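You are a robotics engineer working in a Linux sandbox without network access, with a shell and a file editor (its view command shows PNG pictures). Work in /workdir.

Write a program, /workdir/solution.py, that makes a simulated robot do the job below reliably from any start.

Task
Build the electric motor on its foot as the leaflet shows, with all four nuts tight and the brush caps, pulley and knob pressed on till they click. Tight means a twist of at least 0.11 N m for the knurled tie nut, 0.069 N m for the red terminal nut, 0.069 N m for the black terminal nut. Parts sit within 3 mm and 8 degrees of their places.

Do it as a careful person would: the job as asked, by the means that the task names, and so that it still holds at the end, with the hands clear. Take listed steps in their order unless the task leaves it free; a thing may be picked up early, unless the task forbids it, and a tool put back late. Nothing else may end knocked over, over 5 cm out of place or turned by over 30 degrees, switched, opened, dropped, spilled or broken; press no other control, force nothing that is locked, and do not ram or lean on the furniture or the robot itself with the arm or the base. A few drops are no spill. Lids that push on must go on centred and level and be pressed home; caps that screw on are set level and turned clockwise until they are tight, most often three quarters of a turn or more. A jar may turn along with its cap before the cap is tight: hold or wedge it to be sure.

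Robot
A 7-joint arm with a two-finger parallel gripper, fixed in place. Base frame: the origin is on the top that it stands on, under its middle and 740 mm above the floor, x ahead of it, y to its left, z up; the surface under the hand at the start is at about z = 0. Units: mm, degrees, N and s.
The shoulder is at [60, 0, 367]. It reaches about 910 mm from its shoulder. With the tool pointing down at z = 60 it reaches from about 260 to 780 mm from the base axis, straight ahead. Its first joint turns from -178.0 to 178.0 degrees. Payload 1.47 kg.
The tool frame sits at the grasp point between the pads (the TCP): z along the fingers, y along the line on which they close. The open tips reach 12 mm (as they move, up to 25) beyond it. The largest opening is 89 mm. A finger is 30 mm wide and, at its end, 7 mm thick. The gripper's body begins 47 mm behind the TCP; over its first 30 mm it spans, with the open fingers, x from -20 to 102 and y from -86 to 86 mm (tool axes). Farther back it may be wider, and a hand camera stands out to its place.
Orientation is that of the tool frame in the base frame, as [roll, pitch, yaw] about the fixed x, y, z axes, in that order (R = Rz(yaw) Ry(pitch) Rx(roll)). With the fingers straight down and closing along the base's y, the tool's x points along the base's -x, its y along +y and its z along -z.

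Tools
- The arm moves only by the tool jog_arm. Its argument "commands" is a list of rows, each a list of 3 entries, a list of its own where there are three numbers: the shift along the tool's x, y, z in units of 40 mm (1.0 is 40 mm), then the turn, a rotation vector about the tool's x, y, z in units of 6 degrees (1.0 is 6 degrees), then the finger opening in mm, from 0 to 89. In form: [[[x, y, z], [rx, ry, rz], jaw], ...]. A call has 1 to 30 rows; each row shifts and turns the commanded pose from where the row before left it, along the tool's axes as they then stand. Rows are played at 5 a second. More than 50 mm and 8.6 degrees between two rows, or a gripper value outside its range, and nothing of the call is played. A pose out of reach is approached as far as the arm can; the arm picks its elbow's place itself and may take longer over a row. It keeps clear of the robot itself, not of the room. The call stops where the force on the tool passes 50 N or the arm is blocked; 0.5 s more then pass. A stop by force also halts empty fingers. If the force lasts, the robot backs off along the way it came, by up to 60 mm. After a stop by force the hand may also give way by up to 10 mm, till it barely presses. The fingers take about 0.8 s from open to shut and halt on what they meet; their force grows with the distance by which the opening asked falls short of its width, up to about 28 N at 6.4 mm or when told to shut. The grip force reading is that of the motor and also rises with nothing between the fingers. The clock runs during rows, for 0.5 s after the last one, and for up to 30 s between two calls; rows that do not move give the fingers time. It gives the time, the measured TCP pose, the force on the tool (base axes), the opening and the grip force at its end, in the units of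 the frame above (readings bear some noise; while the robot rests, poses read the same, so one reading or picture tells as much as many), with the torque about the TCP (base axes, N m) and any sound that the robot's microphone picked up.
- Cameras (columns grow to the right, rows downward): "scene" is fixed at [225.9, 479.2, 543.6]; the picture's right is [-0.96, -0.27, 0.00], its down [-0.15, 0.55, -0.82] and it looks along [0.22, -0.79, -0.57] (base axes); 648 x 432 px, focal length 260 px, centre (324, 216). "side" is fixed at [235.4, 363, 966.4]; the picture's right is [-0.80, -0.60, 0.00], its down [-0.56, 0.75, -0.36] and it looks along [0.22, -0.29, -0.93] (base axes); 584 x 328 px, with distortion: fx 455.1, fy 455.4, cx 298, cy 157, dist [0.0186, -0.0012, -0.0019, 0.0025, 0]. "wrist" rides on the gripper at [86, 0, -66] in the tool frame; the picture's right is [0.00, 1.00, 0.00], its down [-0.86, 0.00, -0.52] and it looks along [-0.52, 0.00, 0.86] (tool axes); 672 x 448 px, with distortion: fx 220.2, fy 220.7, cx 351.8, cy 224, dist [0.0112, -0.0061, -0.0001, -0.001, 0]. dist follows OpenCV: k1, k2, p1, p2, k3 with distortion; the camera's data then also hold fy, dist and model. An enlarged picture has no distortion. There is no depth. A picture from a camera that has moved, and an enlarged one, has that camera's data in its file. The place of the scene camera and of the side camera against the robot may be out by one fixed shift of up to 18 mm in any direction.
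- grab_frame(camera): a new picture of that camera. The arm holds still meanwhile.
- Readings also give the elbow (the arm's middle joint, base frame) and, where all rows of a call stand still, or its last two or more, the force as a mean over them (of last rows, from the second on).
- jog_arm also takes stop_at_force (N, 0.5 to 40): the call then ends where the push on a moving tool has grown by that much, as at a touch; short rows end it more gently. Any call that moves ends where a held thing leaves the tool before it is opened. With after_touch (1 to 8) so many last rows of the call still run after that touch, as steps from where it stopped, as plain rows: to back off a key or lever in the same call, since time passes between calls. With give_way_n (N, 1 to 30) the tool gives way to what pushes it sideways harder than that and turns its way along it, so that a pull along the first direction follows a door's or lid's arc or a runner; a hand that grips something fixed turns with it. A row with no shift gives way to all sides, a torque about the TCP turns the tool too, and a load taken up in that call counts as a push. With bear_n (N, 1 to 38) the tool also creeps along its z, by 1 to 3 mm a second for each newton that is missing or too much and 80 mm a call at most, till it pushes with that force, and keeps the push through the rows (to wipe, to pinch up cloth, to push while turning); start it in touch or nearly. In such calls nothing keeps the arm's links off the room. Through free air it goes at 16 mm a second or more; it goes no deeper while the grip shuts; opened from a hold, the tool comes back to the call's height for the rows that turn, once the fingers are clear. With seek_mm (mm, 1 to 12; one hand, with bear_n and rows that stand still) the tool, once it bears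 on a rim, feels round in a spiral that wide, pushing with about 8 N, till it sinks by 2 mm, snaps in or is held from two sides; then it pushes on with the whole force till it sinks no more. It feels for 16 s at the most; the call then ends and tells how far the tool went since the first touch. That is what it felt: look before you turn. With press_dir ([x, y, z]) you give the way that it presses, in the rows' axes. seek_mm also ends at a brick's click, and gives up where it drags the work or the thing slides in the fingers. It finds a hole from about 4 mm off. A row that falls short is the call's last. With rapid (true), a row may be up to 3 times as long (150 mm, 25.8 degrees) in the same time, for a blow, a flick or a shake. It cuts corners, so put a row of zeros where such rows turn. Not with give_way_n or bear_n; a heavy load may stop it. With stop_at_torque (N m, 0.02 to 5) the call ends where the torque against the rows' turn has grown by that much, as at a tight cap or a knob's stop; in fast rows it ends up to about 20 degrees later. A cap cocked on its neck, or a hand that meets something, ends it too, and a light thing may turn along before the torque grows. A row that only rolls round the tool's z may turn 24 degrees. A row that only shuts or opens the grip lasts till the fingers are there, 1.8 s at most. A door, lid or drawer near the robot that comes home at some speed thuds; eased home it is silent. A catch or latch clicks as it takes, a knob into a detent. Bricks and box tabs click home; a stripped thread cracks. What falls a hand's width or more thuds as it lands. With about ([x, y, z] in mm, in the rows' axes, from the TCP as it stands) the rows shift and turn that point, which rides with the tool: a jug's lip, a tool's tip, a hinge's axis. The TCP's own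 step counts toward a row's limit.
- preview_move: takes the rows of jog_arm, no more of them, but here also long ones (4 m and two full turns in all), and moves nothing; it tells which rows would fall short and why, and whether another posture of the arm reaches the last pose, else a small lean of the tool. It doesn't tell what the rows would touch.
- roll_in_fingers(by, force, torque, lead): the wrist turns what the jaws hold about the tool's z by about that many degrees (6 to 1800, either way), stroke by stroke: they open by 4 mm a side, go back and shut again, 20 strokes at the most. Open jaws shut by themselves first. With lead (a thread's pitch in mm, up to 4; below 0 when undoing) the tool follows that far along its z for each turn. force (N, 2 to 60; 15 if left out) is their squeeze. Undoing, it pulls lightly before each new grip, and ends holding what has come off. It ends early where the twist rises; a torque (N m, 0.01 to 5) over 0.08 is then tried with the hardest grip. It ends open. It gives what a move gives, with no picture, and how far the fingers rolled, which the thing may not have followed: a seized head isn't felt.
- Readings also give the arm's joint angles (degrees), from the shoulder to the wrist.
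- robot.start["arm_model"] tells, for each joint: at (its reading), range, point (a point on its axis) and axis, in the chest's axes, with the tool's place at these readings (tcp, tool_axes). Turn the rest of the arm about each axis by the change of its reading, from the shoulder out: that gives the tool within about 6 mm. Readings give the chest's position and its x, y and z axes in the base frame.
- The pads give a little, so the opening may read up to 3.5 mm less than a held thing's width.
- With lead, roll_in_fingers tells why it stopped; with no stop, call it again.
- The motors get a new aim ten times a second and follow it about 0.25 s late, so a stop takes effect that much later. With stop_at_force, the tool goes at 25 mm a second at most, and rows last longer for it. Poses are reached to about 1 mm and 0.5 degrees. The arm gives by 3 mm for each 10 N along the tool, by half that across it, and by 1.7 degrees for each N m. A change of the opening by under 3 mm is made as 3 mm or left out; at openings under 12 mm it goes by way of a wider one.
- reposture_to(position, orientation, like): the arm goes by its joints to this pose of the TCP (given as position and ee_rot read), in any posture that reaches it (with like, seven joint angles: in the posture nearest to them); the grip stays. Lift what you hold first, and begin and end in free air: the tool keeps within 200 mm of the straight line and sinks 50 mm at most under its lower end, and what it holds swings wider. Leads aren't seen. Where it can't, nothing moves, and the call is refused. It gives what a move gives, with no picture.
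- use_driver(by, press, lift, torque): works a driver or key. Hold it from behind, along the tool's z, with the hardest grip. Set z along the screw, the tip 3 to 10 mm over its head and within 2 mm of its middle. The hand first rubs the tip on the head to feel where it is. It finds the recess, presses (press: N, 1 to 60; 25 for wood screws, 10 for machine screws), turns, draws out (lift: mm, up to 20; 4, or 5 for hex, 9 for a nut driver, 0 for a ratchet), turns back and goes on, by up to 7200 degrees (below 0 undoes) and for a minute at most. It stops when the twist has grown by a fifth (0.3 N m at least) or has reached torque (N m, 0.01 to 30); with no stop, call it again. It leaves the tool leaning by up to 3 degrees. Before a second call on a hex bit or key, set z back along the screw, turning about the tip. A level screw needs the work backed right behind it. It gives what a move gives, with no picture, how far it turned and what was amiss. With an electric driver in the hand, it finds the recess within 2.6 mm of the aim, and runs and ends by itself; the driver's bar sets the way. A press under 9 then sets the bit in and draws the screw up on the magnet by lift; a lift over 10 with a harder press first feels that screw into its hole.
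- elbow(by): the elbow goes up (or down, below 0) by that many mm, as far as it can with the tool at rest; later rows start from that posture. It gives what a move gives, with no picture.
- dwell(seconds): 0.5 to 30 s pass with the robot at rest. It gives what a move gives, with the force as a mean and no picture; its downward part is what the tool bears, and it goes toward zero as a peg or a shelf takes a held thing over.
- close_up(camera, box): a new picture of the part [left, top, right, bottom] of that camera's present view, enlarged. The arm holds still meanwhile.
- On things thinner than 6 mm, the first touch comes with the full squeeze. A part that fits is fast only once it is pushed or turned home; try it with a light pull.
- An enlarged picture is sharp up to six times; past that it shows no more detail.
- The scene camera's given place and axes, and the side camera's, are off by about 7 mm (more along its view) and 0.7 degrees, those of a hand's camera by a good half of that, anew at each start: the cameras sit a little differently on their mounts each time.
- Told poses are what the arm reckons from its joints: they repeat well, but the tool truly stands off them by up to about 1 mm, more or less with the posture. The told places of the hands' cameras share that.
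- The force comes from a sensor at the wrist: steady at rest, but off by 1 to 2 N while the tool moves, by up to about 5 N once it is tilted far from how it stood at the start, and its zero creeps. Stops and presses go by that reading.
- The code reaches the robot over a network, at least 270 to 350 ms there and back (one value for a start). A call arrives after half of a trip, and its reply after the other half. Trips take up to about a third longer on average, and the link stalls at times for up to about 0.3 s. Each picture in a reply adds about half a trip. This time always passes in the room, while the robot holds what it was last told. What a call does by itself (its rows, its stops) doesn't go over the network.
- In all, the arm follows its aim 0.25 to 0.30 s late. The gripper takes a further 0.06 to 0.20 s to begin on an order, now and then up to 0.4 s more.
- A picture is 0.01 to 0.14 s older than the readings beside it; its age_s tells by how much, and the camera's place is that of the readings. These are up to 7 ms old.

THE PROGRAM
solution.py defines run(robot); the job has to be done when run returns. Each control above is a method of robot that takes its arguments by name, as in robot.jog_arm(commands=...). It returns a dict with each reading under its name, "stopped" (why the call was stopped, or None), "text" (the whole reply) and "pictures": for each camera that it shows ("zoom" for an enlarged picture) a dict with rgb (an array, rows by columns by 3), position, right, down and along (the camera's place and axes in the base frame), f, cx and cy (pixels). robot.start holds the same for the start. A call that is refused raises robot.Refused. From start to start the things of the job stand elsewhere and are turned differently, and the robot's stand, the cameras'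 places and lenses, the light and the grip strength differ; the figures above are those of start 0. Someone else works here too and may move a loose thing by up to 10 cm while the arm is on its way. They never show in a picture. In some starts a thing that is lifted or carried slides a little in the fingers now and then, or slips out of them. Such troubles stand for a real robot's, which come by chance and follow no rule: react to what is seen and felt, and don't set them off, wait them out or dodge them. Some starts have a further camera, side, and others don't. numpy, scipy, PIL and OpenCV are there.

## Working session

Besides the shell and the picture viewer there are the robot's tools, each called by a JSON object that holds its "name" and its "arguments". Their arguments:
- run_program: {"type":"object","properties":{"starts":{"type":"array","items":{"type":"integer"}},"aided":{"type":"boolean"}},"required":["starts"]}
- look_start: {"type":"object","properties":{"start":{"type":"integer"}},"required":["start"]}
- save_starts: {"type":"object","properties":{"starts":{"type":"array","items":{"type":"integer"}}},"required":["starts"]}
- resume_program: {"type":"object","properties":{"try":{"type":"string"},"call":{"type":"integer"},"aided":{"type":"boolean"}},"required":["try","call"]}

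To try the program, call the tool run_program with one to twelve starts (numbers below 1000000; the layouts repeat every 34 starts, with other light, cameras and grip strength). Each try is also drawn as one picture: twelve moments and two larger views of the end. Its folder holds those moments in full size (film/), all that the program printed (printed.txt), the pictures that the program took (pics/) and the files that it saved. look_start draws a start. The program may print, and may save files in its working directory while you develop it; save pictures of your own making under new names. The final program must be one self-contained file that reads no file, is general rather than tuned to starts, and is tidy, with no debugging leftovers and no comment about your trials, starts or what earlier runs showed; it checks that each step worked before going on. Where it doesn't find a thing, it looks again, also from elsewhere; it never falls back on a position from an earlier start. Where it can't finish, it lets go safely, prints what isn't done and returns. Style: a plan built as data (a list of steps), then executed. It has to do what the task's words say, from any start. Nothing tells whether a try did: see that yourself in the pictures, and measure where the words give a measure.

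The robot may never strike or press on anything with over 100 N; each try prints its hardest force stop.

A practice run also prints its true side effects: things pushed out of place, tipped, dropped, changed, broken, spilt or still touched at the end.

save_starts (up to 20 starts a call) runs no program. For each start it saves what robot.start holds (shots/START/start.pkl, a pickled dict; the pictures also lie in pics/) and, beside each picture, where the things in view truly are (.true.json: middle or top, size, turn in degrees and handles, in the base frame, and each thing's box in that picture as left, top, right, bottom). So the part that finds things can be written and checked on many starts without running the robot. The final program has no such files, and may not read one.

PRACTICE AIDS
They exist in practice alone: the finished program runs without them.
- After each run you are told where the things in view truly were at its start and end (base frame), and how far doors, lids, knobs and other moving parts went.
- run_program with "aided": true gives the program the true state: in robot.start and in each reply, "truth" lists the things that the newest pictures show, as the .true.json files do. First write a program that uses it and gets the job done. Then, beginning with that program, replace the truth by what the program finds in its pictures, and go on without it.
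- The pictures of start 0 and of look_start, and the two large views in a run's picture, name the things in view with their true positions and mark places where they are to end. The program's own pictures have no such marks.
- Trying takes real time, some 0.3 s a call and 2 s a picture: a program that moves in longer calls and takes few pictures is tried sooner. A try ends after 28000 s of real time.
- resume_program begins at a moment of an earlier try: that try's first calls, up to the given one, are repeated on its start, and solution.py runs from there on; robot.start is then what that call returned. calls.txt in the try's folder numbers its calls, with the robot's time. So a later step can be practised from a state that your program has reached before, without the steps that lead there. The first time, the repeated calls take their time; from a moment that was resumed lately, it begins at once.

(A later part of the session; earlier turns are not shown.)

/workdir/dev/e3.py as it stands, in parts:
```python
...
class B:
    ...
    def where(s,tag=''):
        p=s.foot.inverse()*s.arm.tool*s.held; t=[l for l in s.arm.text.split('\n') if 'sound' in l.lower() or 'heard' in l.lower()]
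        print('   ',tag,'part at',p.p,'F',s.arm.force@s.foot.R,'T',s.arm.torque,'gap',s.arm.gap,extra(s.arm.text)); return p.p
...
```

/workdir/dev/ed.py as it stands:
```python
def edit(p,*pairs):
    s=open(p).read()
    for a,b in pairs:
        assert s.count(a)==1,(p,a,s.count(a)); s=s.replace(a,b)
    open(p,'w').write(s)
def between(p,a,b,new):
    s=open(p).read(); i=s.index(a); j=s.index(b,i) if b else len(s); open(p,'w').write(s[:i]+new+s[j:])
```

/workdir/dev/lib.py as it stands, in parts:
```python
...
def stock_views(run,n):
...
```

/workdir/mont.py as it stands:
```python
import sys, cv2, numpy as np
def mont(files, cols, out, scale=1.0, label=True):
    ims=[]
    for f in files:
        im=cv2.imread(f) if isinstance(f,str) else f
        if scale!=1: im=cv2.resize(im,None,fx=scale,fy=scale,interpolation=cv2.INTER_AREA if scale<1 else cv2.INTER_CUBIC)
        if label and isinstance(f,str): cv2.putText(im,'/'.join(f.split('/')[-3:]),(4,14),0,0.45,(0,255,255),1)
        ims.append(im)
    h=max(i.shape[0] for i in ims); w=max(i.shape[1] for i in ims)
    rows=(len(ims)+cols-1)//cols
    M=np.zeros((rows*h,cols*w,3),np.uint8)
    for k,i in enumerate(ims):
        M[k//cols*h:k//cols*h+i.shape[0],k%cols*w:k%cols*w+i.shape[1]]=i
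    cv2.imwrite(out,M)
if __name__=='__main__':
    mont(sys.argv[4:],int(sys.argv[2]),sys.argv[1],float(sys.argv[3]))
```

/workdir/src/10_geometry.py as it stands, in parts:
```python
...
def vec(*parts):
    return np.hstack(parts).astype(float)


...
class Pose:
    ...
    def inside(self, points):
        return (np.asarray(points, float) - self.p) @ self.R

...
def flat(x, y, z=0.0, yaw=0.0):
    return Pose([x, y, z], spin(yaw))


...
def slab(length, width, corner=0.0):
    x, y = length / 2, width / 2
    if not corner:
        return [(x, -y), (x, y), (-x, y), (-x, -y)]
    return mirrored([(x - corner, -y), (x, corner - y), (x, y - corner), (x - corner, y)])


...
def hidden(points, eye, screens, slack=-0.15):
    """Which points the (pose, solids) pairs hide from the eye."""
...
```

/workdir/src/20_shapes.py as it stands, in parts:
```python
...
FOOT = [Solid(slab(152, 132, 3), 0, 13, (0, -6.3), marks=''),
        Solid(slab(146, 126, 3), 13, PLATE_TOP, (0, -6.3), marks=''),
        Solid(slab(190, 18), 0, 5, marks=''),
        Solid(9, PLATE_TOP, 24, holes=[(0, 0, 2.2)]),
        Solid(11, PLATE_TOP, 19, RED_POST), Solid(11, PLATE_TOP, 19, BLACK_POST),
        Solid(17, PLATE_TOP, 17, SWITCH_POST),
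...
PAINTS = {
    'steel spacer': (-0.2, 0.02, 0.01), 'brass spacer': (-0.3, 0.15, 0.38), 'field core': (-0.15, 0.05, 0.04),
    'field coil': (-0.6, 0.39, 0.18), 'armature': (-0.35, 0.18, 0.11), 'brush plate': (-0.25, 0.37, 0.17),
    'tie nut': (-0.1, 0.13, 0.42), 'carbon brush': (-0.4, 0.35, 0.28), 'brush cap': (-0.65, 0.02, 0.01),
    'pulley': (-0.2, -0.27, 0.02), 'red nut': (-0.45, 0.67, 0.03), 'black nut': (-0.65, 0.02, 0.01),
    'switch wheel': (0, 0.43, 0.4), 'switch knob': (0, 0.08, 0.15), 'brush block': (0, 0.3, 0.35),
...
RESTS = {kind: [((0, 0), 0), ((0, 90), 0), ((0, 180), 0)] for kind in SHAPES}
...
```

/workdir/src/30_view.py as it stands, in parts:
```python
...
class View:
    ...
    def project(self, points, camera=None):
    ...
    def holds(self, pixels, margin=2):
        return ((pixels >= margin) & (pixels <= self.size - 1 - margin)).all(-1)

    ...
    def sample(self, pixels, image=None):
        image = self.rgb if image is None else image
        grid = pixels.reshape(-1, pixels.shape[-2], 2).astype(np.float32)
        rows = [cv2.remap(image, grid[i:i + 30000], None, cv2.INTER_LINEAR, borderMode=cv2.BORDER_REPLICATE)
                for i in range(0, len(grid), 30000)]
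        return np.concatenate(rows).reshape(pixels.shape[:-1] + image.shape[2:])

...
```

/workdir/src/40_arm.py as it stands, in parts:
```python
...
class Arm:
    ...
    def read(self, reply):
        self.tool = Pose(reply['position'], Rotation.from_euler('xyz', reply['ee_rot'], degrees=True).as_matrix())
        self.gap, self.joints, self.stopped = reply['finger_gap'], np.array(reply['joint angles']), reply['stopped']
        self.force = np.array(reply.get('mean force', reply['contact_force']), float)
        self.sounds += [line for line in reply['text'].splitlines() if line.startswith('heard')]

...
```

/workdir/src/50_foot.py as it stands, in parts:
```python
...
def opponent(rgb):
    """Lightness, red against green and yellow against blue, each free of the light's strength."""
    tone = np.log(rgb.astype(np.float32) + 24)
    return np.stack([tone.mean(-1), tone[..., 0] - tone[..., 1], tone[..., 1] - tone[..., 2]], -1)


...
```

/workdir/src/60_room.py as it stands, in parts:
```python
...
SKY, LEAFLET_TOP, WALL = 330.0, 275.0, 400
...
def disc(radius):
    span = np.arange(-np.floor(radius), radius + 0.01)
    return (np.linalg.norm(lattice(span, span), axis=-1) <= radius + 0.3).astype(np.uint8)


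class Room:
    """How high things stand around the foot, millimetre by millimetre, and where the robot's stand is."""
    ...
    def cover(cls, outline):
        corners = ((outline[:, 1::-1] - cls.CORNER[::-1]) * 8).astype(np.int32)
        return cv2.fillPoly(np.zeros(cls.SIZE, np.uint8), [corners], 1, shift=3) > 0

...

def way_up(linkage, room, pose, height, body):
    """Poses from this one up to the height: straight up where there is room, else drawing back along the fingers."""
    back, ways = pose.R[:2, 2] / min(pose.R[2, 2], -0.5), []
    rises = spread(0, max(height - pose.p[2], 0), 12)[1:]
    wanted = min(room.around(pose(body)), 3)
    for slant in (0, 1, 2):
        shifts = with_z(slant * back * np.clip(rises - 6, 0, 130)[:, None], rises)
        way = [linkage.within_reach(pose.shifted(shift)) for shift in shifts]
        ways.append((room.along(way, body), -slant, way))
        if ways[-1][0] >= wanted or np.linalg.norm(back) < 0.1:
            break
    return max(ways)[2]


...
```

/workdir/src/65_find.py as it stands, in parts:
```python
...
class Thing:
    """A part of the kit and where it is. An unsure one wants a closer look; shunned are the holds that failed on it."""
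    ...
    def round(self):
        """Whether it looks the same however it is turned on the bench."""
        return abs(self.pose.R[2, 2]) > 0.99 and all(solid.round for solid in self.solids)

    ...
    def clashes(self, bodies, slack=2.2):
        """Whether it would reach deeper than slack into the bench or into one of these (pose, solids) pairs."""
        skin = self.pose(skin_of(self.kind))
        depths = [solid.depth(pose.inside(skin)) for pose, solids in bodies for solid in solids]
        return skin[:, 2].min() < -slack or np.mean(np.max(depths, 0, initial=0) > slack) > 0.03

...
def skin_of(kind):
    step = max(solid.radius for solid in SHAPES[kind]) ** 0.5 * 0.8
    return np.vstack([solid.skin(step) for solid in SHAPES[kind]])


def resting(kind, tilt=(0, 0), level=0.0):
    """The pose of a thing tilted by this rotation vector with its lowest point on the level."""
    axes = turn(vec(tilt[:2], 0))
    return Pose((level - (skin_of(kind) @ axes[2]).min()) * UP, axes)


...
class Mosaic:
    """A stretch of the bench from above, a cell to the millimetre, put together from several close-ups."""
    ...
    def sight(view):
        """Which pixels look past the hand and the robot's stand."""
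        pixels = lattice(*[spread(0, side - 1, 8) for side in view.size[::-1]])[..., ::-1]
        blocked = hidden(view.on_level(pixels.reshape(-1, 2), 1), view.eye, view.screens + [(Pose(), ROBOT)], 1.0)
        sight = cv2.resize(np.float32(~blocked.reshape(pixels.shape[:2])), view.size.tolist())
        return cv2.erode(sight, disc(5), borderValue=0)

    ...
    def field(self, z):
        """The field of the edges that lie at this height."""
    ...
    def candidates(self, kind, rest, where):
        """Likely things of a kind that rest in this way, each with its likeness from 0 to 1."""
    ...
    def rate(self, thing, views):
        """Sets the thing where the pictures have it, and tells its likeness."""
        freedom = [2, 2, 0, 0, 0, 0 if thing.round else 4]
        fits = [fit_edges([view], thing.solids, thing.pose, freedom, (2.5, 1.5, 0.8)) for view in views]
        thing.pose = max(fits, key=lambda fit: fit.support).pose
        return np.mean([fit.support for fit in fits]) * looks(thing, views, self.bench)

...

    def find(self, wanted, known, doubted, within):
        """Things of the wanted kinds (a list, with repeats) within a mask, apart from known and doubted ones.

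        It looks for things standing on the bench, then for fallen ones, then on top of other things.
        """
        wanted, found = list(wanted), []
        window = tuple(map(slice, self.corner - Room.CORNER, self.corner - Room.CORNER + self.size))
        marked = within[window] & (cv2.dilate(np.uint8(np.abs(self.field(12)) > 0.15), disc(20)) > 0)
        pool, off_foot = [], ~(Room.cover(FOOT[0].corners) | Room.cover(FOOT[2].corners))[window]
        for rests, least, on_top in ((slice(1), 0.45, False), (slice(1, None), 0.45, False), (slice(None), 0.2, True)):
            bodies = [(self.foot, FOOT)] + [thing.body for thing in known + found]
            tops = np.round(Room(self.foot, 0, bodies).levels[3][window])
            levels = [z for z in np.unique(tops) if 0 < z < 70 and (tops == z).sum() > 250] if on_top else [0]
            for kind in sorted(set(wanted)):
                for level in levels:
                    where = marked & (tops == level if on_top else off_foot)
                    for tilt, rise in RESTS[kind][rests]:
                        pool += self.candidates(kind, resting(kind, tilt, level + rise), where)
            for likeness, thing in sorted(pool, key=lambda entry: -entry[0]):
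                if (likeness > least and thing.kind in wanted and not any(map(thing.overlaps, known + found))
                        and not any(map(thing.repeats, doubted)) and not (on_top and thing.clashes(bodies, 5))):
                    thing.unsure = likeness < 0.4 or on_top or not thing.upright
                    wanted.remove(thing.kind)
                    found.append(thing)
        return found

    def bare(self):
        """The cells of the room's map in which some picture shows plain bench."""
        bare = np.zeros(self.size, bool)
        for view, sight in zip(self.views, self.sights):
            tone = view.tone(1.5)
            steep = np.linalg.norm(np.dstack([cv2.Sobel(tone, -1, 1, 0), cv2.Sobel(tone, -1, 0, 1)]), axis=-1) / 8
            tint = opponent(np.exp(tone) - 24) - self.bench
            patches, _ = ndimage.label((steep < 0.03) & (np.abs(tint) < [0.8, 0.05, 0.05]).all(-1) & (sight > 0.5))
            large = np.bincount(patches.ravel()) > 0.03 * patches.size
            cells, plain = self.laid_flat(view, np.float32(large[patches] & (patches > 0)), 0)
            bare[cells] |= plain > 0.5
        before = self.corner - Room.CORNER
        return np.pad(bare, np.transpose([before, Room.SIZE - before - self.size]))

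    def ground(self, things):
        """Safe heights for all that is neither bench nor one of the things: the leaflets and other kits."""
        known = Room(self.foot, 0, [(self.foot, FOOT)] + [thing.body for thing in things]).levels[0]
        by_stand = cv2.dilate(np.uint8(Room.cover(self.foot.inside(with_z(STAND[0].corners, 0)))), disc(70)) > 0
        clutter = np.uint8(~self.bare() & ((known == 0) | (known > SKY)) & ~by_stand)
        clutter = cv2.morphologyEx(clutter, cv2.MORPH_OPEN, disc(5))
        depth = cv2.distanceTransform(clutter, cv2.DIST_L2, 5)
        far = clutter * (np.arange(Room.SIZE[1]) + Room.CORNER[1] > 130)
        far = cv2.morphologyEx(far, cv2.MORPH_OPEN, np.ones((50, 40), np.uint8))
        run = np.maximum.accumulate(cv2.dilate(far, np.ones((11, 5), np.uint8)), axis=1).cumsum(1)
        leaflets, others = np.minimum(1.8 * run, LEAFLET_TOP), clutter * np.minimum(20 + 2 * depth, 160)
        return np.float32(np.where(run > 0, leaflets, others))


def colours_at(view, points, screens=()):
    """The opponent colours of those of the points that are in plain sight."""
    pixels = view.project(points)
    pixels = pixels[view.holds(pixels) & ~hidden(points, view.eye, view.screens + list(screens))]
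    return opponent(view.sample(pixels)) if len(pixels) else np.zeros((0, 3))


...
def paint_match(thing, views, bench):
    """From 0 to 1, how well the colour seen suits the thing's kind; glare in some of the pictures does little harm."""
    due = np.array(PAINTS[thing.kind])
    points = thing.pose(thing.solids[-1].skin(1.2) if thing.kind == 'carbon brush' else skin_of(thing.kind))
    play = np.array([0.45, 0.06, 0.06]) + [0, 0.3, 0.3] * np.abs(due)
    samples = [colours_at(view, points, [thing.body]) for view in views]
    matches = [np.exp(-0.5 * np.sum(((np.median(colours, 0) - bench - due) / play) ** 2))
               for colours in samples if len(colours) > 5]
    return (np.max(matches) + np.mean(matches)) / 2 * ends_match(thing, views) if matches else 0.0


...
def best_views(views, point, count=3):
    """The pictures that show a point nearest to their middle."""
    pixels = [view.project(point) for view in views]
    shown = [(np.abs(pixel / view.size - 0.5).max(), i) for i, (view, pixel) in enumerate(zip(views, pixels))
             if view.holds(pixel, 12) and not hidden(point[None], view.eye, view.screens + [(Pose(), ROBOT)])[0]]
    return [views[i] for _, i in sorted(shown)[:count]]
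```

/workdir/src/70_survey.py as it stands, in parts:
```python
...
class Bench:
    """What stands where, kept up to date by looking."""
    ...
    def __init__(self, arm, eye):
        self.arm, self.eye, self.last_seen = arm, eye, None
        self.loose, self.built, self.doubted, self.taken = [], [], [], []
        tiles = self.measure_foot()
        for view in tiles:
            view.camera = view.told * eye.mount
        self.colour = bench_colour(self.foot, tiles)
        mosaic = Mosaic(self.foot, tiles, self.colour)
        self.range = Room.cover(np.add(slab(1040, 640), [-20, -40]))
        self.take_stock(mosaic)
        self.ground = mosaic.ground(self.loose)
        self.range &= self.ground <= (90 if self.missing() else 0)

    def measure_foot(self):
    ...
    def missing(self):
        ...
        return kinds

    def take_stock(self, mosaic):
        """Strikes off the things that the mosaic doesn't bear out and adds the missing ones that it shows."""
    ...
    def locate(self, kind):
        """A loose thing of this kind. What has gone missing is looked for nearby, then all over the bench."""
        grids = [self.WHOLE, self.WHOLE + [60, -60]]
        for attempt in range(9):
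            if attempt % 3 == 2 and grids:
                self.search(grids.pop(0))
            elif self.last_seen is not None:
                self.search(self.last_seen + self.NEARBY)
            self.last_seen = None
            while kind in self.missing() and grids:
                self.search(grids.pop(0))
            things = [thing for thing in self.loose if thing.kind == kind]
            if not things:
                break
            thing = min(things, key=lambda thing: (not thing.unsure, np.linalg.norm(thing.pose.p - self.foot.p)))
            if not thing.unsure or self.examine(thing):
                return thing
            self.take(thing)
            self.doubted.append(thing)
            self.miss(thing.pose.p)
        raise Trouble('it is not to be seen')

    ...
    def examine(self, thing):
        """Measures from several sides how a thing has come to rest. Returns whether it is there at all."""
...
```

```bash
cd /workdir && cat > dev/k3.py <<'P'
exec(open('/workdir/dev/lib.py').read())
D=pickle.load(open('v/paint.pkl','rb'))
kinds=sorted({e['kind'] for e in D})
def one(med,kind,bench):
    due=np.array(PAINTS[kind]); play=np.array([0.45,0.06,0.06])+[0,0.3,0.3]*np.abs(due)
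    return np.exp(-0.5*np.sum(((med-bench-due)/play)**2))
def agg(m): return (np.max(m)+np.mean(m))/2 if len(m) else 0
def old(e,kind): return agg([one(np.median(opponent(s),0),kind,e['bench']) for s in e['S']])
def unclipped(thr,least):
    def f(e,kind):
        m=[]
        for s in e['S']:
            ok=s.max(1)<thr
            m.append(one(np.median(opponent(s[ok] if ok.sum()>=least else s),0),kind,e['bench']))
        return agg(m)
    return f
def darkest(thr,share):
    def f(e,kind):
        m=[]
        for s in e['S']:
            top=s.max(1); ok=top<=max(thr,np.percentile(top,share))
            m.append(one(np.median(opponent(s[ok]),0),kind,e['bench']))
        return agg(m)
    return f
def both(thr,share):
    def f(e,kind):
        m=[]
        for s in e['S']:
            top=s.max(1); ok=top<=max(thr,np.percentile(top,share))
            m.append(max(one(np.median(opponent(s[ok]),0),kind,e['bench']),one(np.median(opponent(s),0),kind,e['bench'])))
        return agg(m)
    return f
M={'old':old,'unc250':unclipped(250,6),'dark250':darkest(250,15),'dark240':darkest(240,15),'both250':both(250,15)}
RIVAL={'steel spacer':['brass spacer','brush cap','switch knob'],'brass spacer':['steel spacer','brush cap','switch knob'],'tie nut':['red nut','black nut','switch knob'],'switch wheel':['pulley','armature'],'switch knob':['tie nut','steel spacer','brass spacer'],'brush cap':['steel spacer'],'black nut':['red nut','tie nut'],'red nut':['tie nut','black nut'],'pulley':['switch wheel']}
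if __name__=='__main__':
  for k in kinds:
    E=[e for e in D if e['kind']==k and e['S']]
    print('%-13s n%d clip p50/p90/max %s sup p2/p50 %s'%(k,len(E),np.percentile([np.mean(np.vstack(e['S']).max(1)>=250) for e in E],[50,90,100]).round(2),np.percentile([e['sup'] for e in E],[2,50]).round(2)))
    for n,f in M.items():
        v=np.array([f(e,k) for e in E]); r=np.array([max([f(e,q) for q in RIVAL.get(k,[])],default=0) for e in E])
        print('    %-8s min/p3/p10/p50 %s  margin min/p3 %s'%(n,np.percentile(v,[0,3,10,50]).round(2),np.percentile(v-r,[0,3]).round(2)))
P
python3 dev/k3.py
```

```text
armature      n82 clip p50/p90/max [0.02 0.11 0.15] sup p2/p50 [0.65 0.89]
    old      min/p3/p10/p50 [0.73 0.77 0.84 0.92]  margin min/p3 [0.73 0.77]
    unc250   min/p3/p10/p50 [0.73 0.81 0.84 0.92]  margin min/p3 [0.73 0.81]
    dark250  min/p3/p10/p50 [0.73 0.81 0.83 0.92]  margin min/p3 [0.73 0.81]
    dark240  min/p3/p10/p50 [0.73 0.81 0.84 0.91]  margin min/p3 [0.73 0.81]
    both250  min/p3/p10/p50 [0.73 0.82 0.84 0.93]  margin min/p3 [0.73 0.82]
black nut     n82 clip p50/p90/max [0. 0. 0.] sup p2/p50 [0.62 0.77]
    old      min/p3/p10/p50 [0.69 0.74 0.9  0.96]  margin min/p3 [0.68 0.71]
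    unc250   min/p3/p10/p50 [0.69 0.74 0.9  0.96]  margin min/p3 [0.68 0.71]
    dark250  min/p3/p10/p50 [0.69 0.74 0.9  0.96]  margin min/p3 [0.68 0.71]
    dark240  min/p3/p10/p50 [0.69 0.74 0.9  0.96]  margin min/p3 [0.68 0.71]
    both250  min/p3/p10/p50 [0.69 0.74 0.9  0.96]  margin min/p3 [0.68 0.71]
brass spacer  n164 clip p50/p90/max [0.05 0.14 0.16] sup p2/p50 [0.65 0.78]
    old      min/p3/p10/p50 [0.72 0.79 0.85 0.93]  margin min/p3 [0.08 0.18]
    unc250   min/p3/p10/p50 [0.72 0.82 0.85 0.93]  margin min/p3 [0.08 0.3 ]
    dark250  min/p3/p10/p50 [0.72 0.82 0.86 0.93]  margin min/p3 [0.08 0.3 ]
    dark240  min/p3/p10/p50 [0.72 0.82 0.86 0.93]  margin min/p3 [0.08 0.29]
    both250  min/p3/p10/p50 [0.72 0.83 0.87 0.94]  margin min/p3 [0.08 0.22]
brush block   n82 clip p50/p90/max [0.   0.01 0.29] sup p2/p50 [0.75 0.87]
    old      min/p3/p10/p50 [0.52 0.63 0.67 0.77]  margin min/p3 [0.52 0.63]
    unc250   min/p3/p10/p50 [0.37 0.63 0.67 0.77]  margin min/p3 [0.37 0.63]
    dark250  min/p3/p10/p50 [0.37 0.63 0.67 0.77]  margin min/p3 [0.37 0.63]
    dark240  min/p3/p10/p50 [0.36 0.61 0.67 0.76]  margin min/p3 [0.36 0.61]
    both250  min/p3/p10/p50 [0.52 0.63 0.67 0.77]  margin min/p3 [0.52 0.63]
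brush cap     n164 clip p50/p90/max [0. 0. 0.] sup p2/p50 [0.73 0.89]
    old      min/p3/p10/p50 [0.66 0.9  0.94 0.98]  margin min/p3 [0.01 0.09]
    unc250   min/p3/p10/p50 [0.66 0.9  0.94 0.98]  margin min/p3 [0.01 0.09]
    dark250  min/p3/p10/p50 [0.66 0.9  0.94 0.98]  margin min/p3 [0.01 0.09]
    dark240  min/p3/p10/p50 [0.66 0.9  0.94 0.98]  margin min/p3 [0.01 0.09]
    both250  min/p3/p10/p50 [0.66 0.9  0.94 0.98]  margin min/p3 [0.01 0.09]
brush plate   n82 clip p50/p90/max [0.   0.   0.03] sup p2/p50 [0.75 0.9 ]
    old      min/p3/p10/p50 [0.88 0.89 0.9  0.96]  margin min/p3 [0.88 0.89]
    unc250   min/p3/p10/p50 [0.88 0.89 0.9  0.96]  margin min/p3 [0.88 0.89]
    dark250  min/p3/p10/p50 [0.88 0.89 0.9  0.96]  margin min/p3 [0.88 0.89]
    dark240  min/p3/p10/p50 [0.88 0.89 0.9  0.96]  margin min/p3 [0.88 0.89]
    both250  min/p3/p10/p50 [0.88 0.89 0.9  0.96]  margin min/p3 [0.88 0.89]
field coil    n82 clip p50/p90/max [0.   0.   0.05] sup p2/p50 [0.76 0.9 ]
    old      min/p3/p10/p50 [0.89 0.92 0.94 0.97]  margin min/p3 [0.89 0.92]
    unc250   min/p3/p10/p50 [0.89 0.92 0.94 0.97]  margin min/p3 [0.89 0.92]
    dark250  min/p3/p10/p50 [0.89 0.92 0.94 0.97]  margin min/p3 [0.89 0.92]
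    dark240  min/p3/p10/p50 [0.89 0.92 0.94 0.97]  margin min/p3 [0.89 0.92]
    both250  min/p3/p10/p50 [0.89 0.92 0.94 0.97]  margin min/p3 [0.89 0.92]
field core    n82 clip p50/p90/max [0.   0.   0.15] sup p2/p50 [0.85 0.92]
    old      min/p3/p10/p50 [0.9  0.94 0.96 0.99]  margin min/p3 [0.9  0.94]
    unc250   min/p3/p10/p50 [0.9  0.94 0.96 0.99]  margin min/p3 [0.9  0.94]
    dark250  min/p3/p10/p50 [0.9  0.94 0.96 0.99]  margin min/p3 [0.9  0.94]
    dark240  min/p3/p10/p50 [0.9  0.94 0.96 0.99]  margin min/p3 [0.9  0.94]
    both250  min/p3/p10/p50 [0.9  0.94 0.96 0.99]  margin min/p3 [0.9  0.94]
pulley        n82 clip p50/p90/max [0.03 0.07 0.13] sup p2/p50 [0.7  0.78]
    old      min/p3/p10/p50 [0.72 0.78 0.83 0.9 ]  margin min/p3 [0.72 0.78]
    unc250   min/p3/p10/p50 [0.73 0.79 0.84 0.9 ]  margin min/p3 [0.73 0.79]
    dark250  min/p3/p10/p50 [0.73 0.79 0.84 0.9 ]  margin min/p3 [0.73 0.79]
    dark240  min/p3/p10/p50 [0.73 0.79 0.83 0.89]  margin min/p3 [0.73 0.79]
    both250  min/p3/p10/p50 [0.73 0.79 0.84 0.91]  margin min/p3 [0.73 0.79]
red nut       n82 clip p50/p90/max [0.   0.   0.24] sup p2/p50 [0.64 0.84]
    old      min/p3/p10/p50 [0.75 0.86 0.88 0.94]  margin min/p3 [0.74 0.86]
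    unc250   min/p3/p10/p50 [0.66 0.86 0.88 0.93]  margin min/p3 [0.65 0.86]
    dark250  min/p3/p10/p50 [0.66 0.86 0.88 0.93]  margin min/p3 [0.65 0.86]
    dark240  min/p3/p10/p50 [0.63 0.85 0.87 0.93]  margin min/p3 [0.62 0.85]
    both250  min/p3/p10/p50 [0.79 0.86 0.88 0.94]  margin min/p3 [0.77 0.86]
spare block   n82 clip p50/p90/max [0.   0.06 0.39] sup p2/p50 [0.77 0.84]
    old      min/p3/p10/p50 [0.37 0.7  0.78 0.84]  margin min/p3 [0.37 0.7 ]
    unc250   min/p3/p10/p50 [0.27 0.68 0.74 0.84]  margin min/p3 [0.27 0.68]
    dark250  min/p3/p10/p50 [0.26 0.68 0.74 0.84]  margin min/p3 [0.26 0.68]
    dark240  min/p3/p10/p50 [0.24 0.54 0.7  0.84]  margin min/p3 [0.24 0.54]
    both250  min/p3/p10/p50 [0.37 0.7  0.78 0.84]  margin min/p3 [0.37 0.7 ]
steel spacer  n164 clip p50/p90/max [0.06 0.15 0.23] sup p2/p50 [0.59 0.76]
    old      min/p3/p10/p50 [0.9  0.92 0.95 0.98]  margin min/p3 [-0.   0.1]
    unc250   min/p3/p10/p50 [0.9  0.92 0.94 0.98]  margin min/p3 [-0.    0.06]
    dark250  min/p3/p10/p50 [0.9  0.92 0.94 0.98]  margin min/p3 [-0.    0.06]
    dark240  min/p3/p10/p50 [0.89 0.92 0.94 0.97]  margin min/p3 [-0.    0.05]
    both250  min/p3/p10/p50 [0.91 0.92 0.95 0.98]  margin min/p3 [-0.    0.09]
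switch knob   n82 clip p50/p90/max [0.   0.07 0.36] sup p2/p50 [0.58 0.71]
    old      min/p3/p10/p50 [0.87 0.91 0.97 0.99]  margin min/p3 [0.52 0.63]
    unc250   min/p3/p10/p50 [0.75 0.95 0.97 0.99]  margin min/p3 [0.52 0.63]
    dark250  min/p3/p10/p50 [0.76 0.95 0.97 0.99]  margin min/p3 [0.53 0.63]
    dark240  min/p3/p10/p50 [0.71 0.93 0.97 0.99]  margin min/p3 [0.48 0.63]
    both250  min/p3/p10/p50 [0.87 0.95 0.97 0.99]  margin min/p3 [0.52 0.63]
switch wheel  n82 clip p50/p90/max [0.11 0.32 0.43] sup p2/p50 [0.54 0.64]
    old      min/p3/p10/p50 [0.34 0.65 0.72 0.9 ]  margin min/p3 [0.1  0.57]
    unc250   min/p3/p10/p50 [0.31 0.61 0.71 0.89]  margin min/p3 [-0.1   0.31]
    dark250  min/p3/p10/p50 [0.3  0.61 0.71 0.89]  margin min/p3 [-0.11  0.32]
    dark240  min/p3/p10/p50 [0.31 0.58 0.66 0.86]  margin min/p3 [-0.14  0.22]
    both250  min/p3/p10/p50 [0.35 0.65 0.72 0.9 ]  margin min/p3 [-0.06  0.36]
tie nut       n164 clip p50/p90/max [0.14 0.29 0.37] sup p2/p50 [0.68 0.85]
    old      min/p3/p10/p50 [0.33 0.63 0.7  0.83]  margin min/p3 [-0.51 -0.1 ]
    unc250   min/p3/p10/p50 [0.38 0.63 0.71 0.83]  margin min/p3 [-0.31  0.07]
    dark250  min/p3/p10/p50 [0.38 0.64 0.71 0.83]  margin min/p3 [-0.31  0.07]
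    dark240  min/p3/p10/p50 [0.4  0.61 0.69 0.82]  margin min/p3 [-0.28  0.05]
    both250  min/p3/p10/p50 [0.38 0.68 0.73 0.86]  margin min/p3 [-0.51 -0.06]
```

```bash
cd /workdir && cat > dev/k4.py <<'P'
__name__='x'; exec(open('/workdir/dev/k3.py').read())
def restored(s,kind,bench,thr):
    tone=np.log(s.astype(np.float32)+24); c=(np.array(PAINTS[kind])+bench)[1:]; due=np.array([c.sum(),c[1],0])
    clip=s>=thr
    level=np.where(clip.all(1),(tone-due).max(1),np.where(clip,0,tone-due).sum(1)/np.maximum((~clip).sum(1),1))
    t=np.where(clip,np.maximum(tone,level[:,None]+due),tone)
    return np.stack([tone.mean(1),t[:,0]-t[:,1],t[:,1]-t[:,2]],1)
def rest(thr):
    return lambda e,kind: agg([one(np.median(restored(s,kind,e['bench'],thr),0),kind,e['bench']) for s in e['S']])
def rest2(thr):
    # anchor on the darkest channel only
    def f(e,kind):
        m=[]
        for s in e['S']:
            tone=np.log(s.astype(np.float32)+24); c=(np.array(PAINTS[kind])+e['bench'])[1:]; due=np.array([c.sum(),c[1],0])
            level=(tone-due).max(1,keepdims=True)
            t=np.where(s>=thr,level+due,tone)
            m.append(one(np.median(np.stack([tone.mean(1),t[:,0]-t[:,1],t[:,1]-t[:,2]],1),0),kind,e['bench']))
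        return agg(m)
    return f
M={'old':old,'rest250':rest(250),'rest240':rest(240),'rest2_250':rest2(250),'rest2_240':rest2(240),'rest2_230':rest2(230)}
for e in D:
    if '204' in e['run'] and e['kind'] in('tie nut','switch wheel'):
        print(e['kind'],e['at'].round(),{n:round(float(f(e,e['kind'])),2) for n,f in M.items()})
        for s in e['S']: print('   ',len(s),[list(map(int,x)) for x in s[np.argsort(s.sum(1))][np.linspace(0,len(s)-1,9).astype(int)]])
for k in ('tie nut','switch wheel','switch knob','spare block','brush block','steel spacer','brass spacer','red nut','pulley'):
    E=[e for e in D if e['kind']==k and e['S']]; print(k)
    for n,f in M.items():
        v=np.array([f(e,k) for e in E]); r=np.array([max([f(e,q) for q in RIVAL.get(k,[])],default=0) for e in E])
        print('    %-9s min/p3/p10/p50 %s  margin min/p3 %s'%(n,np.percentile(v,[0,3,10,50]).round(2),np.percentile(v-r,[0,3]).round(2)))
P
python3 dev/k4.py
```

```text
tie nut [291.  79.   0.] {'old': 0.62, 'rest250': 0.95, 'rest240': 0.97, 'rest2_250': 0.96, 'rest2_240': 0.98, 'rest2_230': 0.98}
    126 [[103, 74, 38], [114, 96, 63], [130, 109, 74], [165, 146, 110], [210, 201, 160], [245, 243, 208], [255, 255, 247], [255, 255, 254], [255, 255, 255]]
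    127 [[82, 50, 9], [108, 84, 37], [124, 100, 43], [130, 112, 77], [194, 179, 119], [246, 239, 184], [255, 253, 196], [255, 255, 214], [255, 255, 239]]
    129 [[59, 32, 7], [88, 78, 60], [119, 93, 36], [115, 105, 83], [181, 165, 97], [234, 225, 125], [250, 237, 157], [255, 255, 143], [255, 255, 158]]
tie nut [ 76. 107.   0.] {'old': 0.33, 'rest250': 0.88, 'rest240': 0.88, 'rest2_250': 0.88, 'rest2_240': 0.88, 'rest2_230': 0.9}
    127 [[78, 46, 5], [101, 87, 63], [116, 98, 62], [152, 128, 70], [216, 202, 150], [242, 230, 173], [255, 253, 205], [255, 255, 216], [255, 254, 237]]
    128 [[73, 49, 6], [116, 88, 36], [120, 101, 63], [114, 105, 88], [184, 174, 125], [244, 242, 190], [254, 254, 197], [255, 254, 220], [255, 255, 246]]
    128 [[101, 79, 56], [168, 154, 117], [188, 180, 143], [213, 203, 164], [225, 218, 184], [237, 230, 210], [255, 255, 244], [255, 255, 254], [255, 255, 255]]
switch wheel [-107.   94.    0.] {'old': 0.34, 'rest250': 0.85, 'rest240': 0.91, 'rest2_250': 0.85, 'rest2_240': 0.91, 'rest2_230': 0.95}
    212 [[94, 40, 3], [124, 84, 55], [145, 119, 93], [205, 147, 80], [232, 177, 112], [255, 186, 115], [255, 209, 132], [255, 220, 144], [254, 238, 171]]
    213 [[91, 34, 7], [144, 117, 89], [223, 143, 75], [213, 178, 135], [234, 202, 149], [255, 224, 143], [255, 233, 158], [254, 250, 170], [255, 255, 217]]
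    236 [[89, 40, 23], [213, 147, 83], [203, 173, 127], [217, 193, 141], [254, 219, 147], [251, 233, 177], [255, 254, 189], [255, 255, 197], [255, 255, 235]]
tie nut
    old       min/p3/p10/p50 [0.33 0.63 0.7  0.83]  margin min/p3 [-0.51 -0.1 ]
    rest250   min/p3/p10/p50 [0.65 0.73 0.78 0.87]  margin min/p3 [-0.07  0.1 ]
    rest240   min/p3/p10/p50 [0.66 0.73 0.78 0.88]  margin min/p3 [-0.06  0.13]
    rest2_250 min/p3/p10/p50 [0.65 0.73 0.78 0.87]  margin min/p3 [-0.07  0.11]
    rest2_240 min/p3/p10/p50 [0.66 0.73 0.79 0.88]  margin min/p3 [-0.06  0.12]
    rest2_230 min/p3/p10/p50 [0.67 0.73 0.79 0.89]  margin min/p3 [-0.05  0.14]
switch wheel
    old       min/p3/p10/p50 [0.34 0.65 0.72 0.9 ]  margin min/p3 [0.1  0.57]
    rest250   min/p3/p10/p50 [0.6  0.71 0.8  0.94]  margin min/p3 [0.53 0.59]
    rest240   min/p3/p10/p50 [0.6  0.71 0.8  0.93]  margin min/p3 [0.53 0.61]
    rest2_250 min/p3/p10/p50 [0.6  0.71 0.8  0.93]  margin min/p3 [0.53 0.58]
    rest2_240 min/p3/p10/p50 [0.6  0.71 0.8  0.93]  margin min/p3 [0.49 0.6 ]
    rest2_230 min/p3/p10/p50 [0.6  0.71 0.81 0.93]  margin min/p3 [0.39 0.62]
switch knob
    old       min/p3/p10/p50 [0.87 0.91 0.97 0.99]  margin min/p3 [0.52 0.63]
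    rest250   min/p3/p10/p50 [0.9  0.95 0.97 0.99]  margin min/p3 [0.63 0.64]
    rest240   min/p3/p10/p50 [0.9  0.95 0.97 0.99]  margin min/p3 [0.63 0.64]
    rest2_250 min/p3/p10/p50 [0.9  0.95 0.97 0.99]  margin min/p3 [0.63 0.64]
    rest2_240 min/p3/p10/p50 [0.9  0.95 0.97 0.99]  margin min/p3 [0.63 0.64]
    rest2_230 min/p3/p10/p50 [0.93 0.95 0.98 0.99]  margin min/p3 [0.57 0.63]
spare block
    old       min/p3/p10/p50 [0.37 0.7  0.78 0.84]  margin min/p3 [0.37 0.7 ]
    rest250   min/p3/p10/p50 [0.62 0.71 0.79 0.85]  margin min/p3 [0.62 0.71]
    rest240   min/p3/p10/p50 [0.7  0.72 0.8  0.85]  margin min/p3 [0.7  0.72]
    rest2_250 min/p3/p10/p50 [0.62 0.71 0.79 0.85]  margin min/p3 [0.62 0.71]
    rest2_240 min/p3/p10/p50 [0.7  0.72 0.8  0.85]  margin min/p3 [0.7  0.72]
    rest2_230 min/p3/p10/p50 [0.7  0.72 0.81 0.85]  margin min/p3 [0.7  0.72]
brush block
    old       min/p3/p10/p50 [0.52 0.63 0.67 0.77]  margin min/p3 [0.52 0.63]
    rest250   min/p3/p10/p50 [0.57 0.63 0.68 0.77]  margin min/p3 [0.57 0.63]
    rest240   min/p3/p10/p50 [0.58 0.63 0.68 0.77]  margin min/p3 [0.58 0.63]
    rest2_250 min/p3/p10/p50 [0.57 0.63 0.68 0.77]  margin min/p3 [0.57 0.63]
    rest2_240 min/p3/p10/p50 [0.58 0.63 0.68 0.77]  margin min/p3 [0.58 0.63]
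    rest2_230 min/p3/p10/p50 [0.59 0.63 0.68 0.77]  margin min/p3 [0.59 0.63]
steel spacer
    old       min/p3/p10/p50 [0.9  0.92 0.95 0.98]  margin min/p3 [-0.   0.1]
    rest250   min/p3/p10/p50 [0.9  0.93 0.95 0.98]  margin min/p3 [-0.   0.1]
    rest240   min/p3/p10/p50 [0.91 0.93 0.95 0.98]  margin min/p3 [-0.   0.1]
    rest2_250 min/p3/p10/p50 [0.9  0.93 0.95 0.98]  margin min/p3 [-0.   0.1]
    rest2_240 min/p3/p10/p50 [0.91 0.93 0.95 0.98]  margin min/p3 [-0.   0.1]
    rest2_230 min/p3/p10/p50 [0.91 0.93 0.95 0.98]  margin min/p3 [-0.   0.1]
brass spacer
    old       min/p3/p10/p50 [0.72 0.79 0.85 0.93]  margin min/p3 [0.08 0.18]
    rest250   min/p3/p10/p50 [0.72 0.84 0.87 0.95]  margin min/p3 [0.08 0.24]
    rest240   min/p3/p10/p50 [0.72 0.85 0.88 0.95]  margin min/p3 [0.08 0.24]
    rest2_250 min/p3/p10/p50 [0.72 0.85 0.88 0.95]  margin min/p3 [0.08 0.25]
    rest2_240 min/p3/p10/p50 [0.72 0.87 0.88 0.95]  margin min/p3 [0.08 0.25]
    rest2_230 min/p3/p10/p50 [0.72 0.87 0.89 0.96]  margin min/p3 [0.08 0.25]
red nut
    old       min/p3/p10/p50 [0.75 0.86 0.88 0.94]  margin min/p3 [0.74 0.86]
    rest250   min/p3/p10/p50 [0.85 0.87 0.88 0.94]  margin min/p3 [0.85 0.86]
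    rest240   min/p3/p10/p50 [0.85 0.87 0.88 0.94]  margin min/p3 [0.85 0.87]
    rest2_250 min/p3/p10/p50 [0.85 0.87 0.88 0.94]  margin min/p3 [0.85 0.87]
    rest2_240 min/p3/p10/p50 [0.85 0.87 0.88 0.94]  margin min/p3 [0.85 0.87]
    rest2_230 min/p3/p10/p50 [0.85 0.87 0.89 0.94]  margin min/p3 [0.85 0.87]
pulley
    old       min/p3/p10/p50 [0.72 0.78 0.83 0.9 ]  margin min/p3 [0.72 0.78]
    rest250   min/p3/p10/p50 [0.72 0.79 0.83 0.9 ]  margin min/p3 [0.72 0.79]
    rest240   min/p3/p10/p50 [0.73 0.79 0.83 0.9 ]  margin min/p3 [0.72 0.79]
    rest2_250 min/p3/p10/p50 [0.74 0.79 0.84 0.91]  margin min/p3 [0.74 0.79]
    rest2_240 min/p3/p10/p50 [0.74 0.79 0.84 0.92]  margin min/p3 [0.74 0.79]
    rest2_230 min/p3/p10/p50 [0.74 0.8  0.85 0.92]  margin min/p3 [0.74 0.8 ]
```

```bash
cd /workdir && python3 - <<'P'
exec(open('/workdir/dev/ed.py').read())
edit('src/65_find.py',
('''def colours_at(view, points, screens=()):
    """The opponent colours of those of the points that are in plain sight."""
    pixels = view.project(points)
    pixels = pixels[view.holds(pixels) & ~hidden(points, view.eye, view.screens + list(screens))]
    return opponent(view.sample(pixels)) if len(pixels) else np.zeros((0, 3))
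''','''def colours_at(view, points, screens=(), paint=None):
    """The opponent colours of those of the points that are in plain sight.

    Given the paint that is due there, a channel that glare has clipped counts as high as it would be on that paint.
    """
    pixels = view.project(points)
    pixels = pixels[view.holds(pixels) & ~hidden(points, view.eye, view.screens + list(screens))]
    rgb = view.sample(pixels) if len(pixels) else np.zeros((0, 3))
    colours = opponent(rgb)
    if paint is not None:
        tone, due = np.log(rgb + 24.0), vec(paint[1] + paint[2], paint[2], 0)
        tone = np.where(rgb >= 240, (tone - due).max(1, keepdims=True) + due, tone)
        colours[:, 1:] = tone[:, :2] - tone[:, 1:]
    return colours
'''),
('''    samples = [colours_at(view, points, [thing.body]) for view in views]
    matches''','''    samples = [colours_at(view, points, [thing.body], bench + due) for view in views]
    matches'''),
('''how well the colour seen suits the thing's kind; glare in some of the pictures does little harm."""''','''how well the colour seen suits the thing's kind; one poor picture does little harm."""'''))
P
cat > dev/k5.py <<'P'
# likeness of true things and of the best false ones, per way of resting
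exec(open('/workdir/dev/lib.py').read())
runs=sys.argv[1:]
for run in runs:
    d,V=stock_views(run,1); foot=d['foot']; M=Mosaic(foot,V,d['colour'])
    things=[Thing(t.kind,t.pose) for t in d['loose'] if t.pose(skin_of(t.kind))[:,2].min()<9.5]
    if '204' in run: things+=[Thing('tie nut',foot*flat(76.3,107.3)),Thing('switch wheel',foot*flat(-107,94))]
    true={}
    for t in things:
        if t.kind!='carbon brush': true[t.kind]=min(true.get(t.kind,9),M.rate(Thing(t.kind,t.pose),best_views(V,t.middle)))
    ground=M.ground(things); rng=Room.cover(np.add(slab(1040,640),[-20,-40]))
    window=tuple(map(slice,M.corner-Room.CORNER,M.corner-Room.CORNER+M.size))
    off=~(Room.cover(FOOT[0].corners)|Room.cover(FOOT[2].corners))[window]
    bodies=[(foot,FOOT)]+[t.body for t in things]
    tops=np.round(Room(foot,0,bodies).levels[3][window]); levels=[z for z in np.unique(tops) if 0<z<70 and (tops==z).sum()>250]
    act=cv2.dilate(np.uint8(np.abs(M.field(12))>0.15),disc(20))>0
    line=[]
    for kind in ('tie nut','switch wheel','brush cap','steel spacer','switch knob'):
        res=[]
        def best(pool,top=False): return max([l for l,t in pool if not any(map(t.overlaps,things)) and not(top and t.clashes(bodies,5))],default=0)
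        for lim in (0,90):
            mk=(rng&(ground<=lim))[window]&act
            res.append(best(M.candidates(kind,resting(kind),mk&off)))
            res.append(best([c for tilt,rise in RESTS[kind][1:] for c in M.candidates(kind,resting(kind,tilt,rise),mk&off)]))
        res.append(best([c for z in levels for tilt,rise in RESTS[kind] for c in M.candidates(kind,resting(kind,tilt,z+rise),mk&(tops==z))],True))
        line.append('%s %.2f | %s'%(kind.split()[-1],true[kind],' '.join('%02d'%(100*x) for x in res)))
    print(run,'min true %.2f'%min(true.values()),' ;  '.join(line),flush=True)
P
(timeout 550 python3 dev/k5.py 052_start204 052_start200 052_start201 052_start202 052_start203 052_start205 052_start206 052_start207 > v/k5a.txt 2>&1 &
timeout 550 python3 dev/k5.py 051_start192 051_start193 051_start194 051_start195 051_start196 051_start197 051_start198 051_start199 > v/k5b.txt 2>&1; wait); cat v/k5a.txt v/k5b.txt
```

```text
052_start204 min true 0.44 nut 0.69 | 27 31 27 31 48 ;  wheel 0.56 | 16 38 18 38 27 ;  cap 0.48 | 00 35 00 35 35 ;  spacer 0.75 | 36 56 36 56 54 ;  knob 0.62 | 00 18 00 48 52
052_start200 min true 0.60 nut 0.74 | 00 19 08 16 50 ;  wheel 0.60 | 00 37 10 37 30 ;  cap 0.84 | 00 21 00 21 52 ;  spacer 0.73 | 00 00 00 33 31 ;  knob 0.72 | 00 14 00 19 42
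052_start201 min true 0.56 nut 0.80 | 22 14 22 16 51 ;  wheel 0.58 | 08 00 08 00 37 ;  cap 0.88 | 00 30 00 30 36 ;  spacer 0.84 | 35 44 35 44 49 ;  knob 0.70 | 00 17 00 17 41
052_start202 min true 0.60 nut 0.86 | 00 34 11 11 63 ;  wheel 0.60 | 00 44 00 44 36 ;  cap 0.87 | 00 30 00 30 31 ;  spacer 0.83 | 00 00 00 00 35 ;  knob 0.84 | 00 16 00 23 41
052_start203 min true 0.59 nut 0.61 | 00 16 09 27 41 ;  wheel 0.60 | 00 42 10 42 36 ;  cap 0.84 | 00 18 00 18 54 ;  spacer 0.67 | 00 00 00 00 40 ;  knob 0.72 | 00 00 00 18 28
052_start205 min true 0.53 nut 0.68 | 00 27 10 09 48 ;  wheel 0.53 | 00 31 21 25 36 ;  cap 0.84 | 30 19 30 26 36 ;  spacer 0.66 | 00 45 00 45 36 ;  knob 0.60 | 00 21 11 27 32
052_start206 min true 0.61 nut 0.70 | 00 00 06 11 47 ;  wheel 0.61 | 00 36 08 36 34 ;  cap 0.84 | 00 17 00 17 46 ;  spacer 0.68 | 00 00 00 00 34 ;  knob 0.74 | 00 22 00 27 35
051_start192 min true 0.56 nut 0.68 | 00 00 09 06 40 ;  wheel 0.56 | 00 37 19 37 27 ;  cap 0.78 | 00 22 00 22 30 ;  spacer 0.65 | 00 45 00 45 29 ;  knob 0.67 | 00 12 00 34 40
051_start193 min true 0.49 nut 0.71 | 00 00 10 24 58 ;  wheel 0.49 | 00 33 17 33 31 ;  cap 0.77 | 00 24 00 24 33 ;  spacer 0.71 | 00 08 00 17 35 ;  knob 0.74 | 00 15 00 10 37
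051_start194 min true 0.60 nut 0.71 | 00 00 28 33 57 ;  wheel 0.60 | 00 47 36 47 27 ;  cap 0.89 | 00 35 00 35 31 ;  spacer 0.72 | 00 56 38 56 36 ;  knob 0.60 | 00 00 27 34 45
051_start195 min true 0.56 nut 0.67 | 16 14 16 14 37 ;  wheel 0.56 | 15 31 15 31 36 ;  cap 0.82 | 00 29 00 29 32 ;  spacer 0.62 | 00 00 36 39 49 ;  knob 0.59 | 19 11 19 12 36
051_start196 min true 0.55 nut 0.69 | 23 19 23 19 50 ;  wheel 0.60 | 08 34 08 34 33 ;  cap 0.83 | 00 12 00 12 37 ;  spacer 0.61 | 37 47 37 47 47 ;  knob 0.56 | 00 17 00 19 43
051_start197 min true 0.60 nut 0.69 | 00 00 09 00 49 ;  wheel 0.60 | 00 29 09 29 31 ;  cap 0.80 | 00 21 00 21 32 ;  spacer 0.69 | 00 00 00 00 47 ;  knob 0.77 | 00 20 00 24 32
051_start198 min true 0.59 nut 0.74 | 10 14 17 13 56 ;  wheel 0.59 | 00 29 06 29 26 ;  cap 0.85 | 00 32 00 32 28 ;  spacer 0.83 | 33 44 33 44 41 ;  knob 0.71 | 12 17 12 17 34
```

```bash
cd /workdir && python3 - <<'P'
exec(open('/workdir/dev/ed.py').read())
s=open('src/65_find.py').read()
a=s.index('    def find(self, wanted, known, doubted, within):'); b=s.index('    def bare(self):')
s=s[:a]+'''    def sightings(self, kinds, rests, where, level=0):
        """The candidates for things of these kinds that rest on this level in a slice of their ways."""
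        return [entry for kind in sorted(set(kinds)) for tilt, rise in RESTS[kind][rests]
                for entry in self.candidates(kind, resting(kind, tilt, level + rise), where)]

    def find(self, wanted, known, doubted, within):
        """Things of the wanted kinds (a list, with repeats) within a mask, apart from known and doubted ones.

        Clear sightings on the bench come first, then faint ones of standing things, then any, also on top of others.
        """
        def accept(pool, least, bodies=()):
            for likeness, thing in sorted(pool, key=lambda entry: -entry[0]):
                if (likeness > least and thing.kind in wanted and not any(map(thing.overlaps, known + found))
                        and not any(map(thing.repeats, doubted)) and not (bodies and thing.clashes(bodies, 5))):
                    thing.unsure = least < clear or not thing.upright
                    wanted.remove(thing.kind)
                    found.append(thing)

        wanted, found, clear = list(wanted), [], 0.45
        window = tuple(map(slice, self.corner - Room.CORNER, self.corner - Room.CORNER + self.size))
        marked = within[window] & (cv2.dilate(np.uint8(np.abs(self.field(12)) > 0.15), disc(20)) > 0)
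        on_bench = marked & ~(Room.cover(FOOT[0].corners) | Room.cover(FOOT[2].corners))[window]
        standing = self.sightings(wanted, slice(1), on_bench)
        accept(standing, clear)
        fallen = self.sightings(wanted, slice(1, None), on_bench)
        accept(fallen, clear)
        accept(standing, 0.25)
        bodies = [(self.foot, FOOT)] + [thing.body for thing in known + found]
        tops = np.round(Room(self.foot, 0, bodies).levels[3][window])
        on_top = [entry for level in np.unique(tops) if 0 < level < 70 and (tops == level).sum() > 250
                  for entry in self.sightings(wanted, slice(None), marked & (tops == level), level)]
        accept(standing + fallen + on_top, 0.2, bodies)
        return found

'''+s[b:]
open('src/65_find.py','w').write(s)
edit('src/65_find.py',
('''        known = Room(self.foot, 0, [(self.foot, FOOT)] + [thing.body for thing in things]).levels[0]
''','''        known = surroundings(self.foot, [(self.foot, FOOT)] + [thing.body for thing in things])
'''),
("~self.bare() & ((known == 0) | (known > SKY)) & ~by_stand","~self.bare() & ~known & ~by_stand"))
edit('src/60_room.py',
('''def way_up(linkage''','''def surroundings(foot, bodies):
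    """The cells of the room's map at and close around these (pose, solids) pairs."""
    heights = Room(foot, 0, bodies).levels[0]
    return (heights > 0) & (heights < SKY)


def way_up(linkage'''))
edit('src/70_survey.py',
('''        self.range &= self.ground <= (90 if self.missing() else 0)
''','''        complete = not self.missing() and not any(thing.unsure for thing in self.loose)
        self.range &= self.ground <= (0 if complete else 90)
'''),
('''            if not thing.unsure or self.examine(thing):
                return thing
''','''            if not thing.unsure or self.examine(thing):
                self.ground[surroundings(self.foot, [thing.body])] = 0
                return thing
'''))
P
cat > dev/k6.py <<'P'
# first survey, end to end, against what the run had
exec(open('/workdir/dev/lib.py').read())
import time
seen=set(); runs=[]
for p in sorted(glob.glob('runs/*/stock_1.pkl'))[::-1]:
    run=p.split('/')[1]; st=run.split('start')[1]
    if st not in seen and os.path.exists(f'runs/{run}/state_0.pkl'): seen.add(st); runs.append(run)
for run in runs[int(sys.argv[1])::2]:
    d,V=stock_views(run,1); foot=d['foot']; t0=time.time()
    b=Bench.__new__(Bench); b.foot,b.colour=foot,d['colour']; b.loose,b.built,b.doubted,b.taken=[],[],[],[]
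    b.range=Room.cover(np.add(slab(1040,640),[-20,-40])); b.take_stock(Mosaic(foot,V,b.colour))
    f=lambda t:(t.kind,foot.inside(t.pose.p).round().astype(int).tolist(),round(t.pose.lean))
    same=lambda a,c:a.kind==c.kind and np.linalg.norm(a.pose.p-c.pose.p)<2.5
    print(run,'%.0fs'%(time.time()-t0),'missing',b.missing(),'unsure',[f(t) for t in b.loose if t.unsure],'new',[f(t) for t in b.loose if not any(same(t,o) for o in d['loose'])],'gone',[f(o) for o in d['loose'] if not any(same(t,o) for t in b.loose)],flush=True)
P
(timeout 560 python3 dev/k6.py 0 > v/k6a.txt 2>&1 & timeout 560 python3 dev/k6.py 1 > v/k6b.txt 2>&1; wait); cat v/k6a.txt v/k6b.txt | wc -l; cat v/k6a.txt v/k6b.txt | grep -v "missing \[\] unsure \[\] new \[\] gone \[\]"
```

```text
75
049_start156 21s missing [] unsure [('armature', [-62, 80, 18], 90)] new [] gone []
033_start88 20s missing [] unsure [('armature', [-63, 80, 18], 90)] new [] gone []
030_start51 16s missing [] unsure [('switch wheel', [289, -132, 0], 0)] new [] gone []
052_start204 13s missing [] unsure [('brush block', [-189, 104, 0], 0)] new [('tie nut', [76, 107, 0], 0), ('switch wheel', [-107, 94, 0], 0)] gone [('tie nut', [291, 84, 10], 0)]
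040_start138 17s missing [] unsure [('switch wheel', [14, 84, 0], 0)] new [] gone []
034_start122 20s missing [] unsure [('armature', [-63, 80, 18], 90)] new [] gone []
033_start85 15s missing [] unsure [('switch wheel', [290, -132, 0], 0)] new [] gone []
031_start74 21s missing [] unsure [('armature', [-85, 13, 1], 35)] new [] gone []
```

```bash
cd /workdir && cat dev/x_res.py dev/x_stop.py; grep -n "STEP 9\|STEP 8" runs/052_start204/trace.txt; sed -n '549,553p' runs/052_start204/calls.txt
```

```text
_run2=run
def run(robot):
    global RESUME
    if robot.start['time']>1:
        _S['spy']=spy=Spy(robot)
        for p in sorted(glob.glob('/workdir/runs/%s/state_*.pkl'%RUNS),key=os.path.getmtime):
            n=p.split('state_')[1][:-4]
            line=[l for l in open(os.path.dirname(p)+'/trace.txt') if ' STEP %s '%n in l]
            if line and abs(int(line[0].split()[1][1:])-robot.start['time'])<1.5:
                if np.linalg.norm(load_state(p,spy)['f'].arm.tool.p-robot.start['position'])<1: RESUME=p; break
        else: raise SystemExit('no state')
    _run2(robot)
RUNS='0[3-9][4-9]_*'
def EXTRA(f):
    i=int(RESUME.split('state_')[1][:-4])
    for step in PLAN[i:i+NSTEPS]: f.carry_out(step)
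    print('done')
NSTEPS=2
60:#261 t503 STEP 8 tie nut sounds 
80:#551 t1200 STEP 9 tie nut sounds 
549 1198.7 s jog_arm
550 1200.6 s jog_arm
551 1200.9 s close_up
552 1204.0 s jog_arm
553 1206.6 s reposture_to
```

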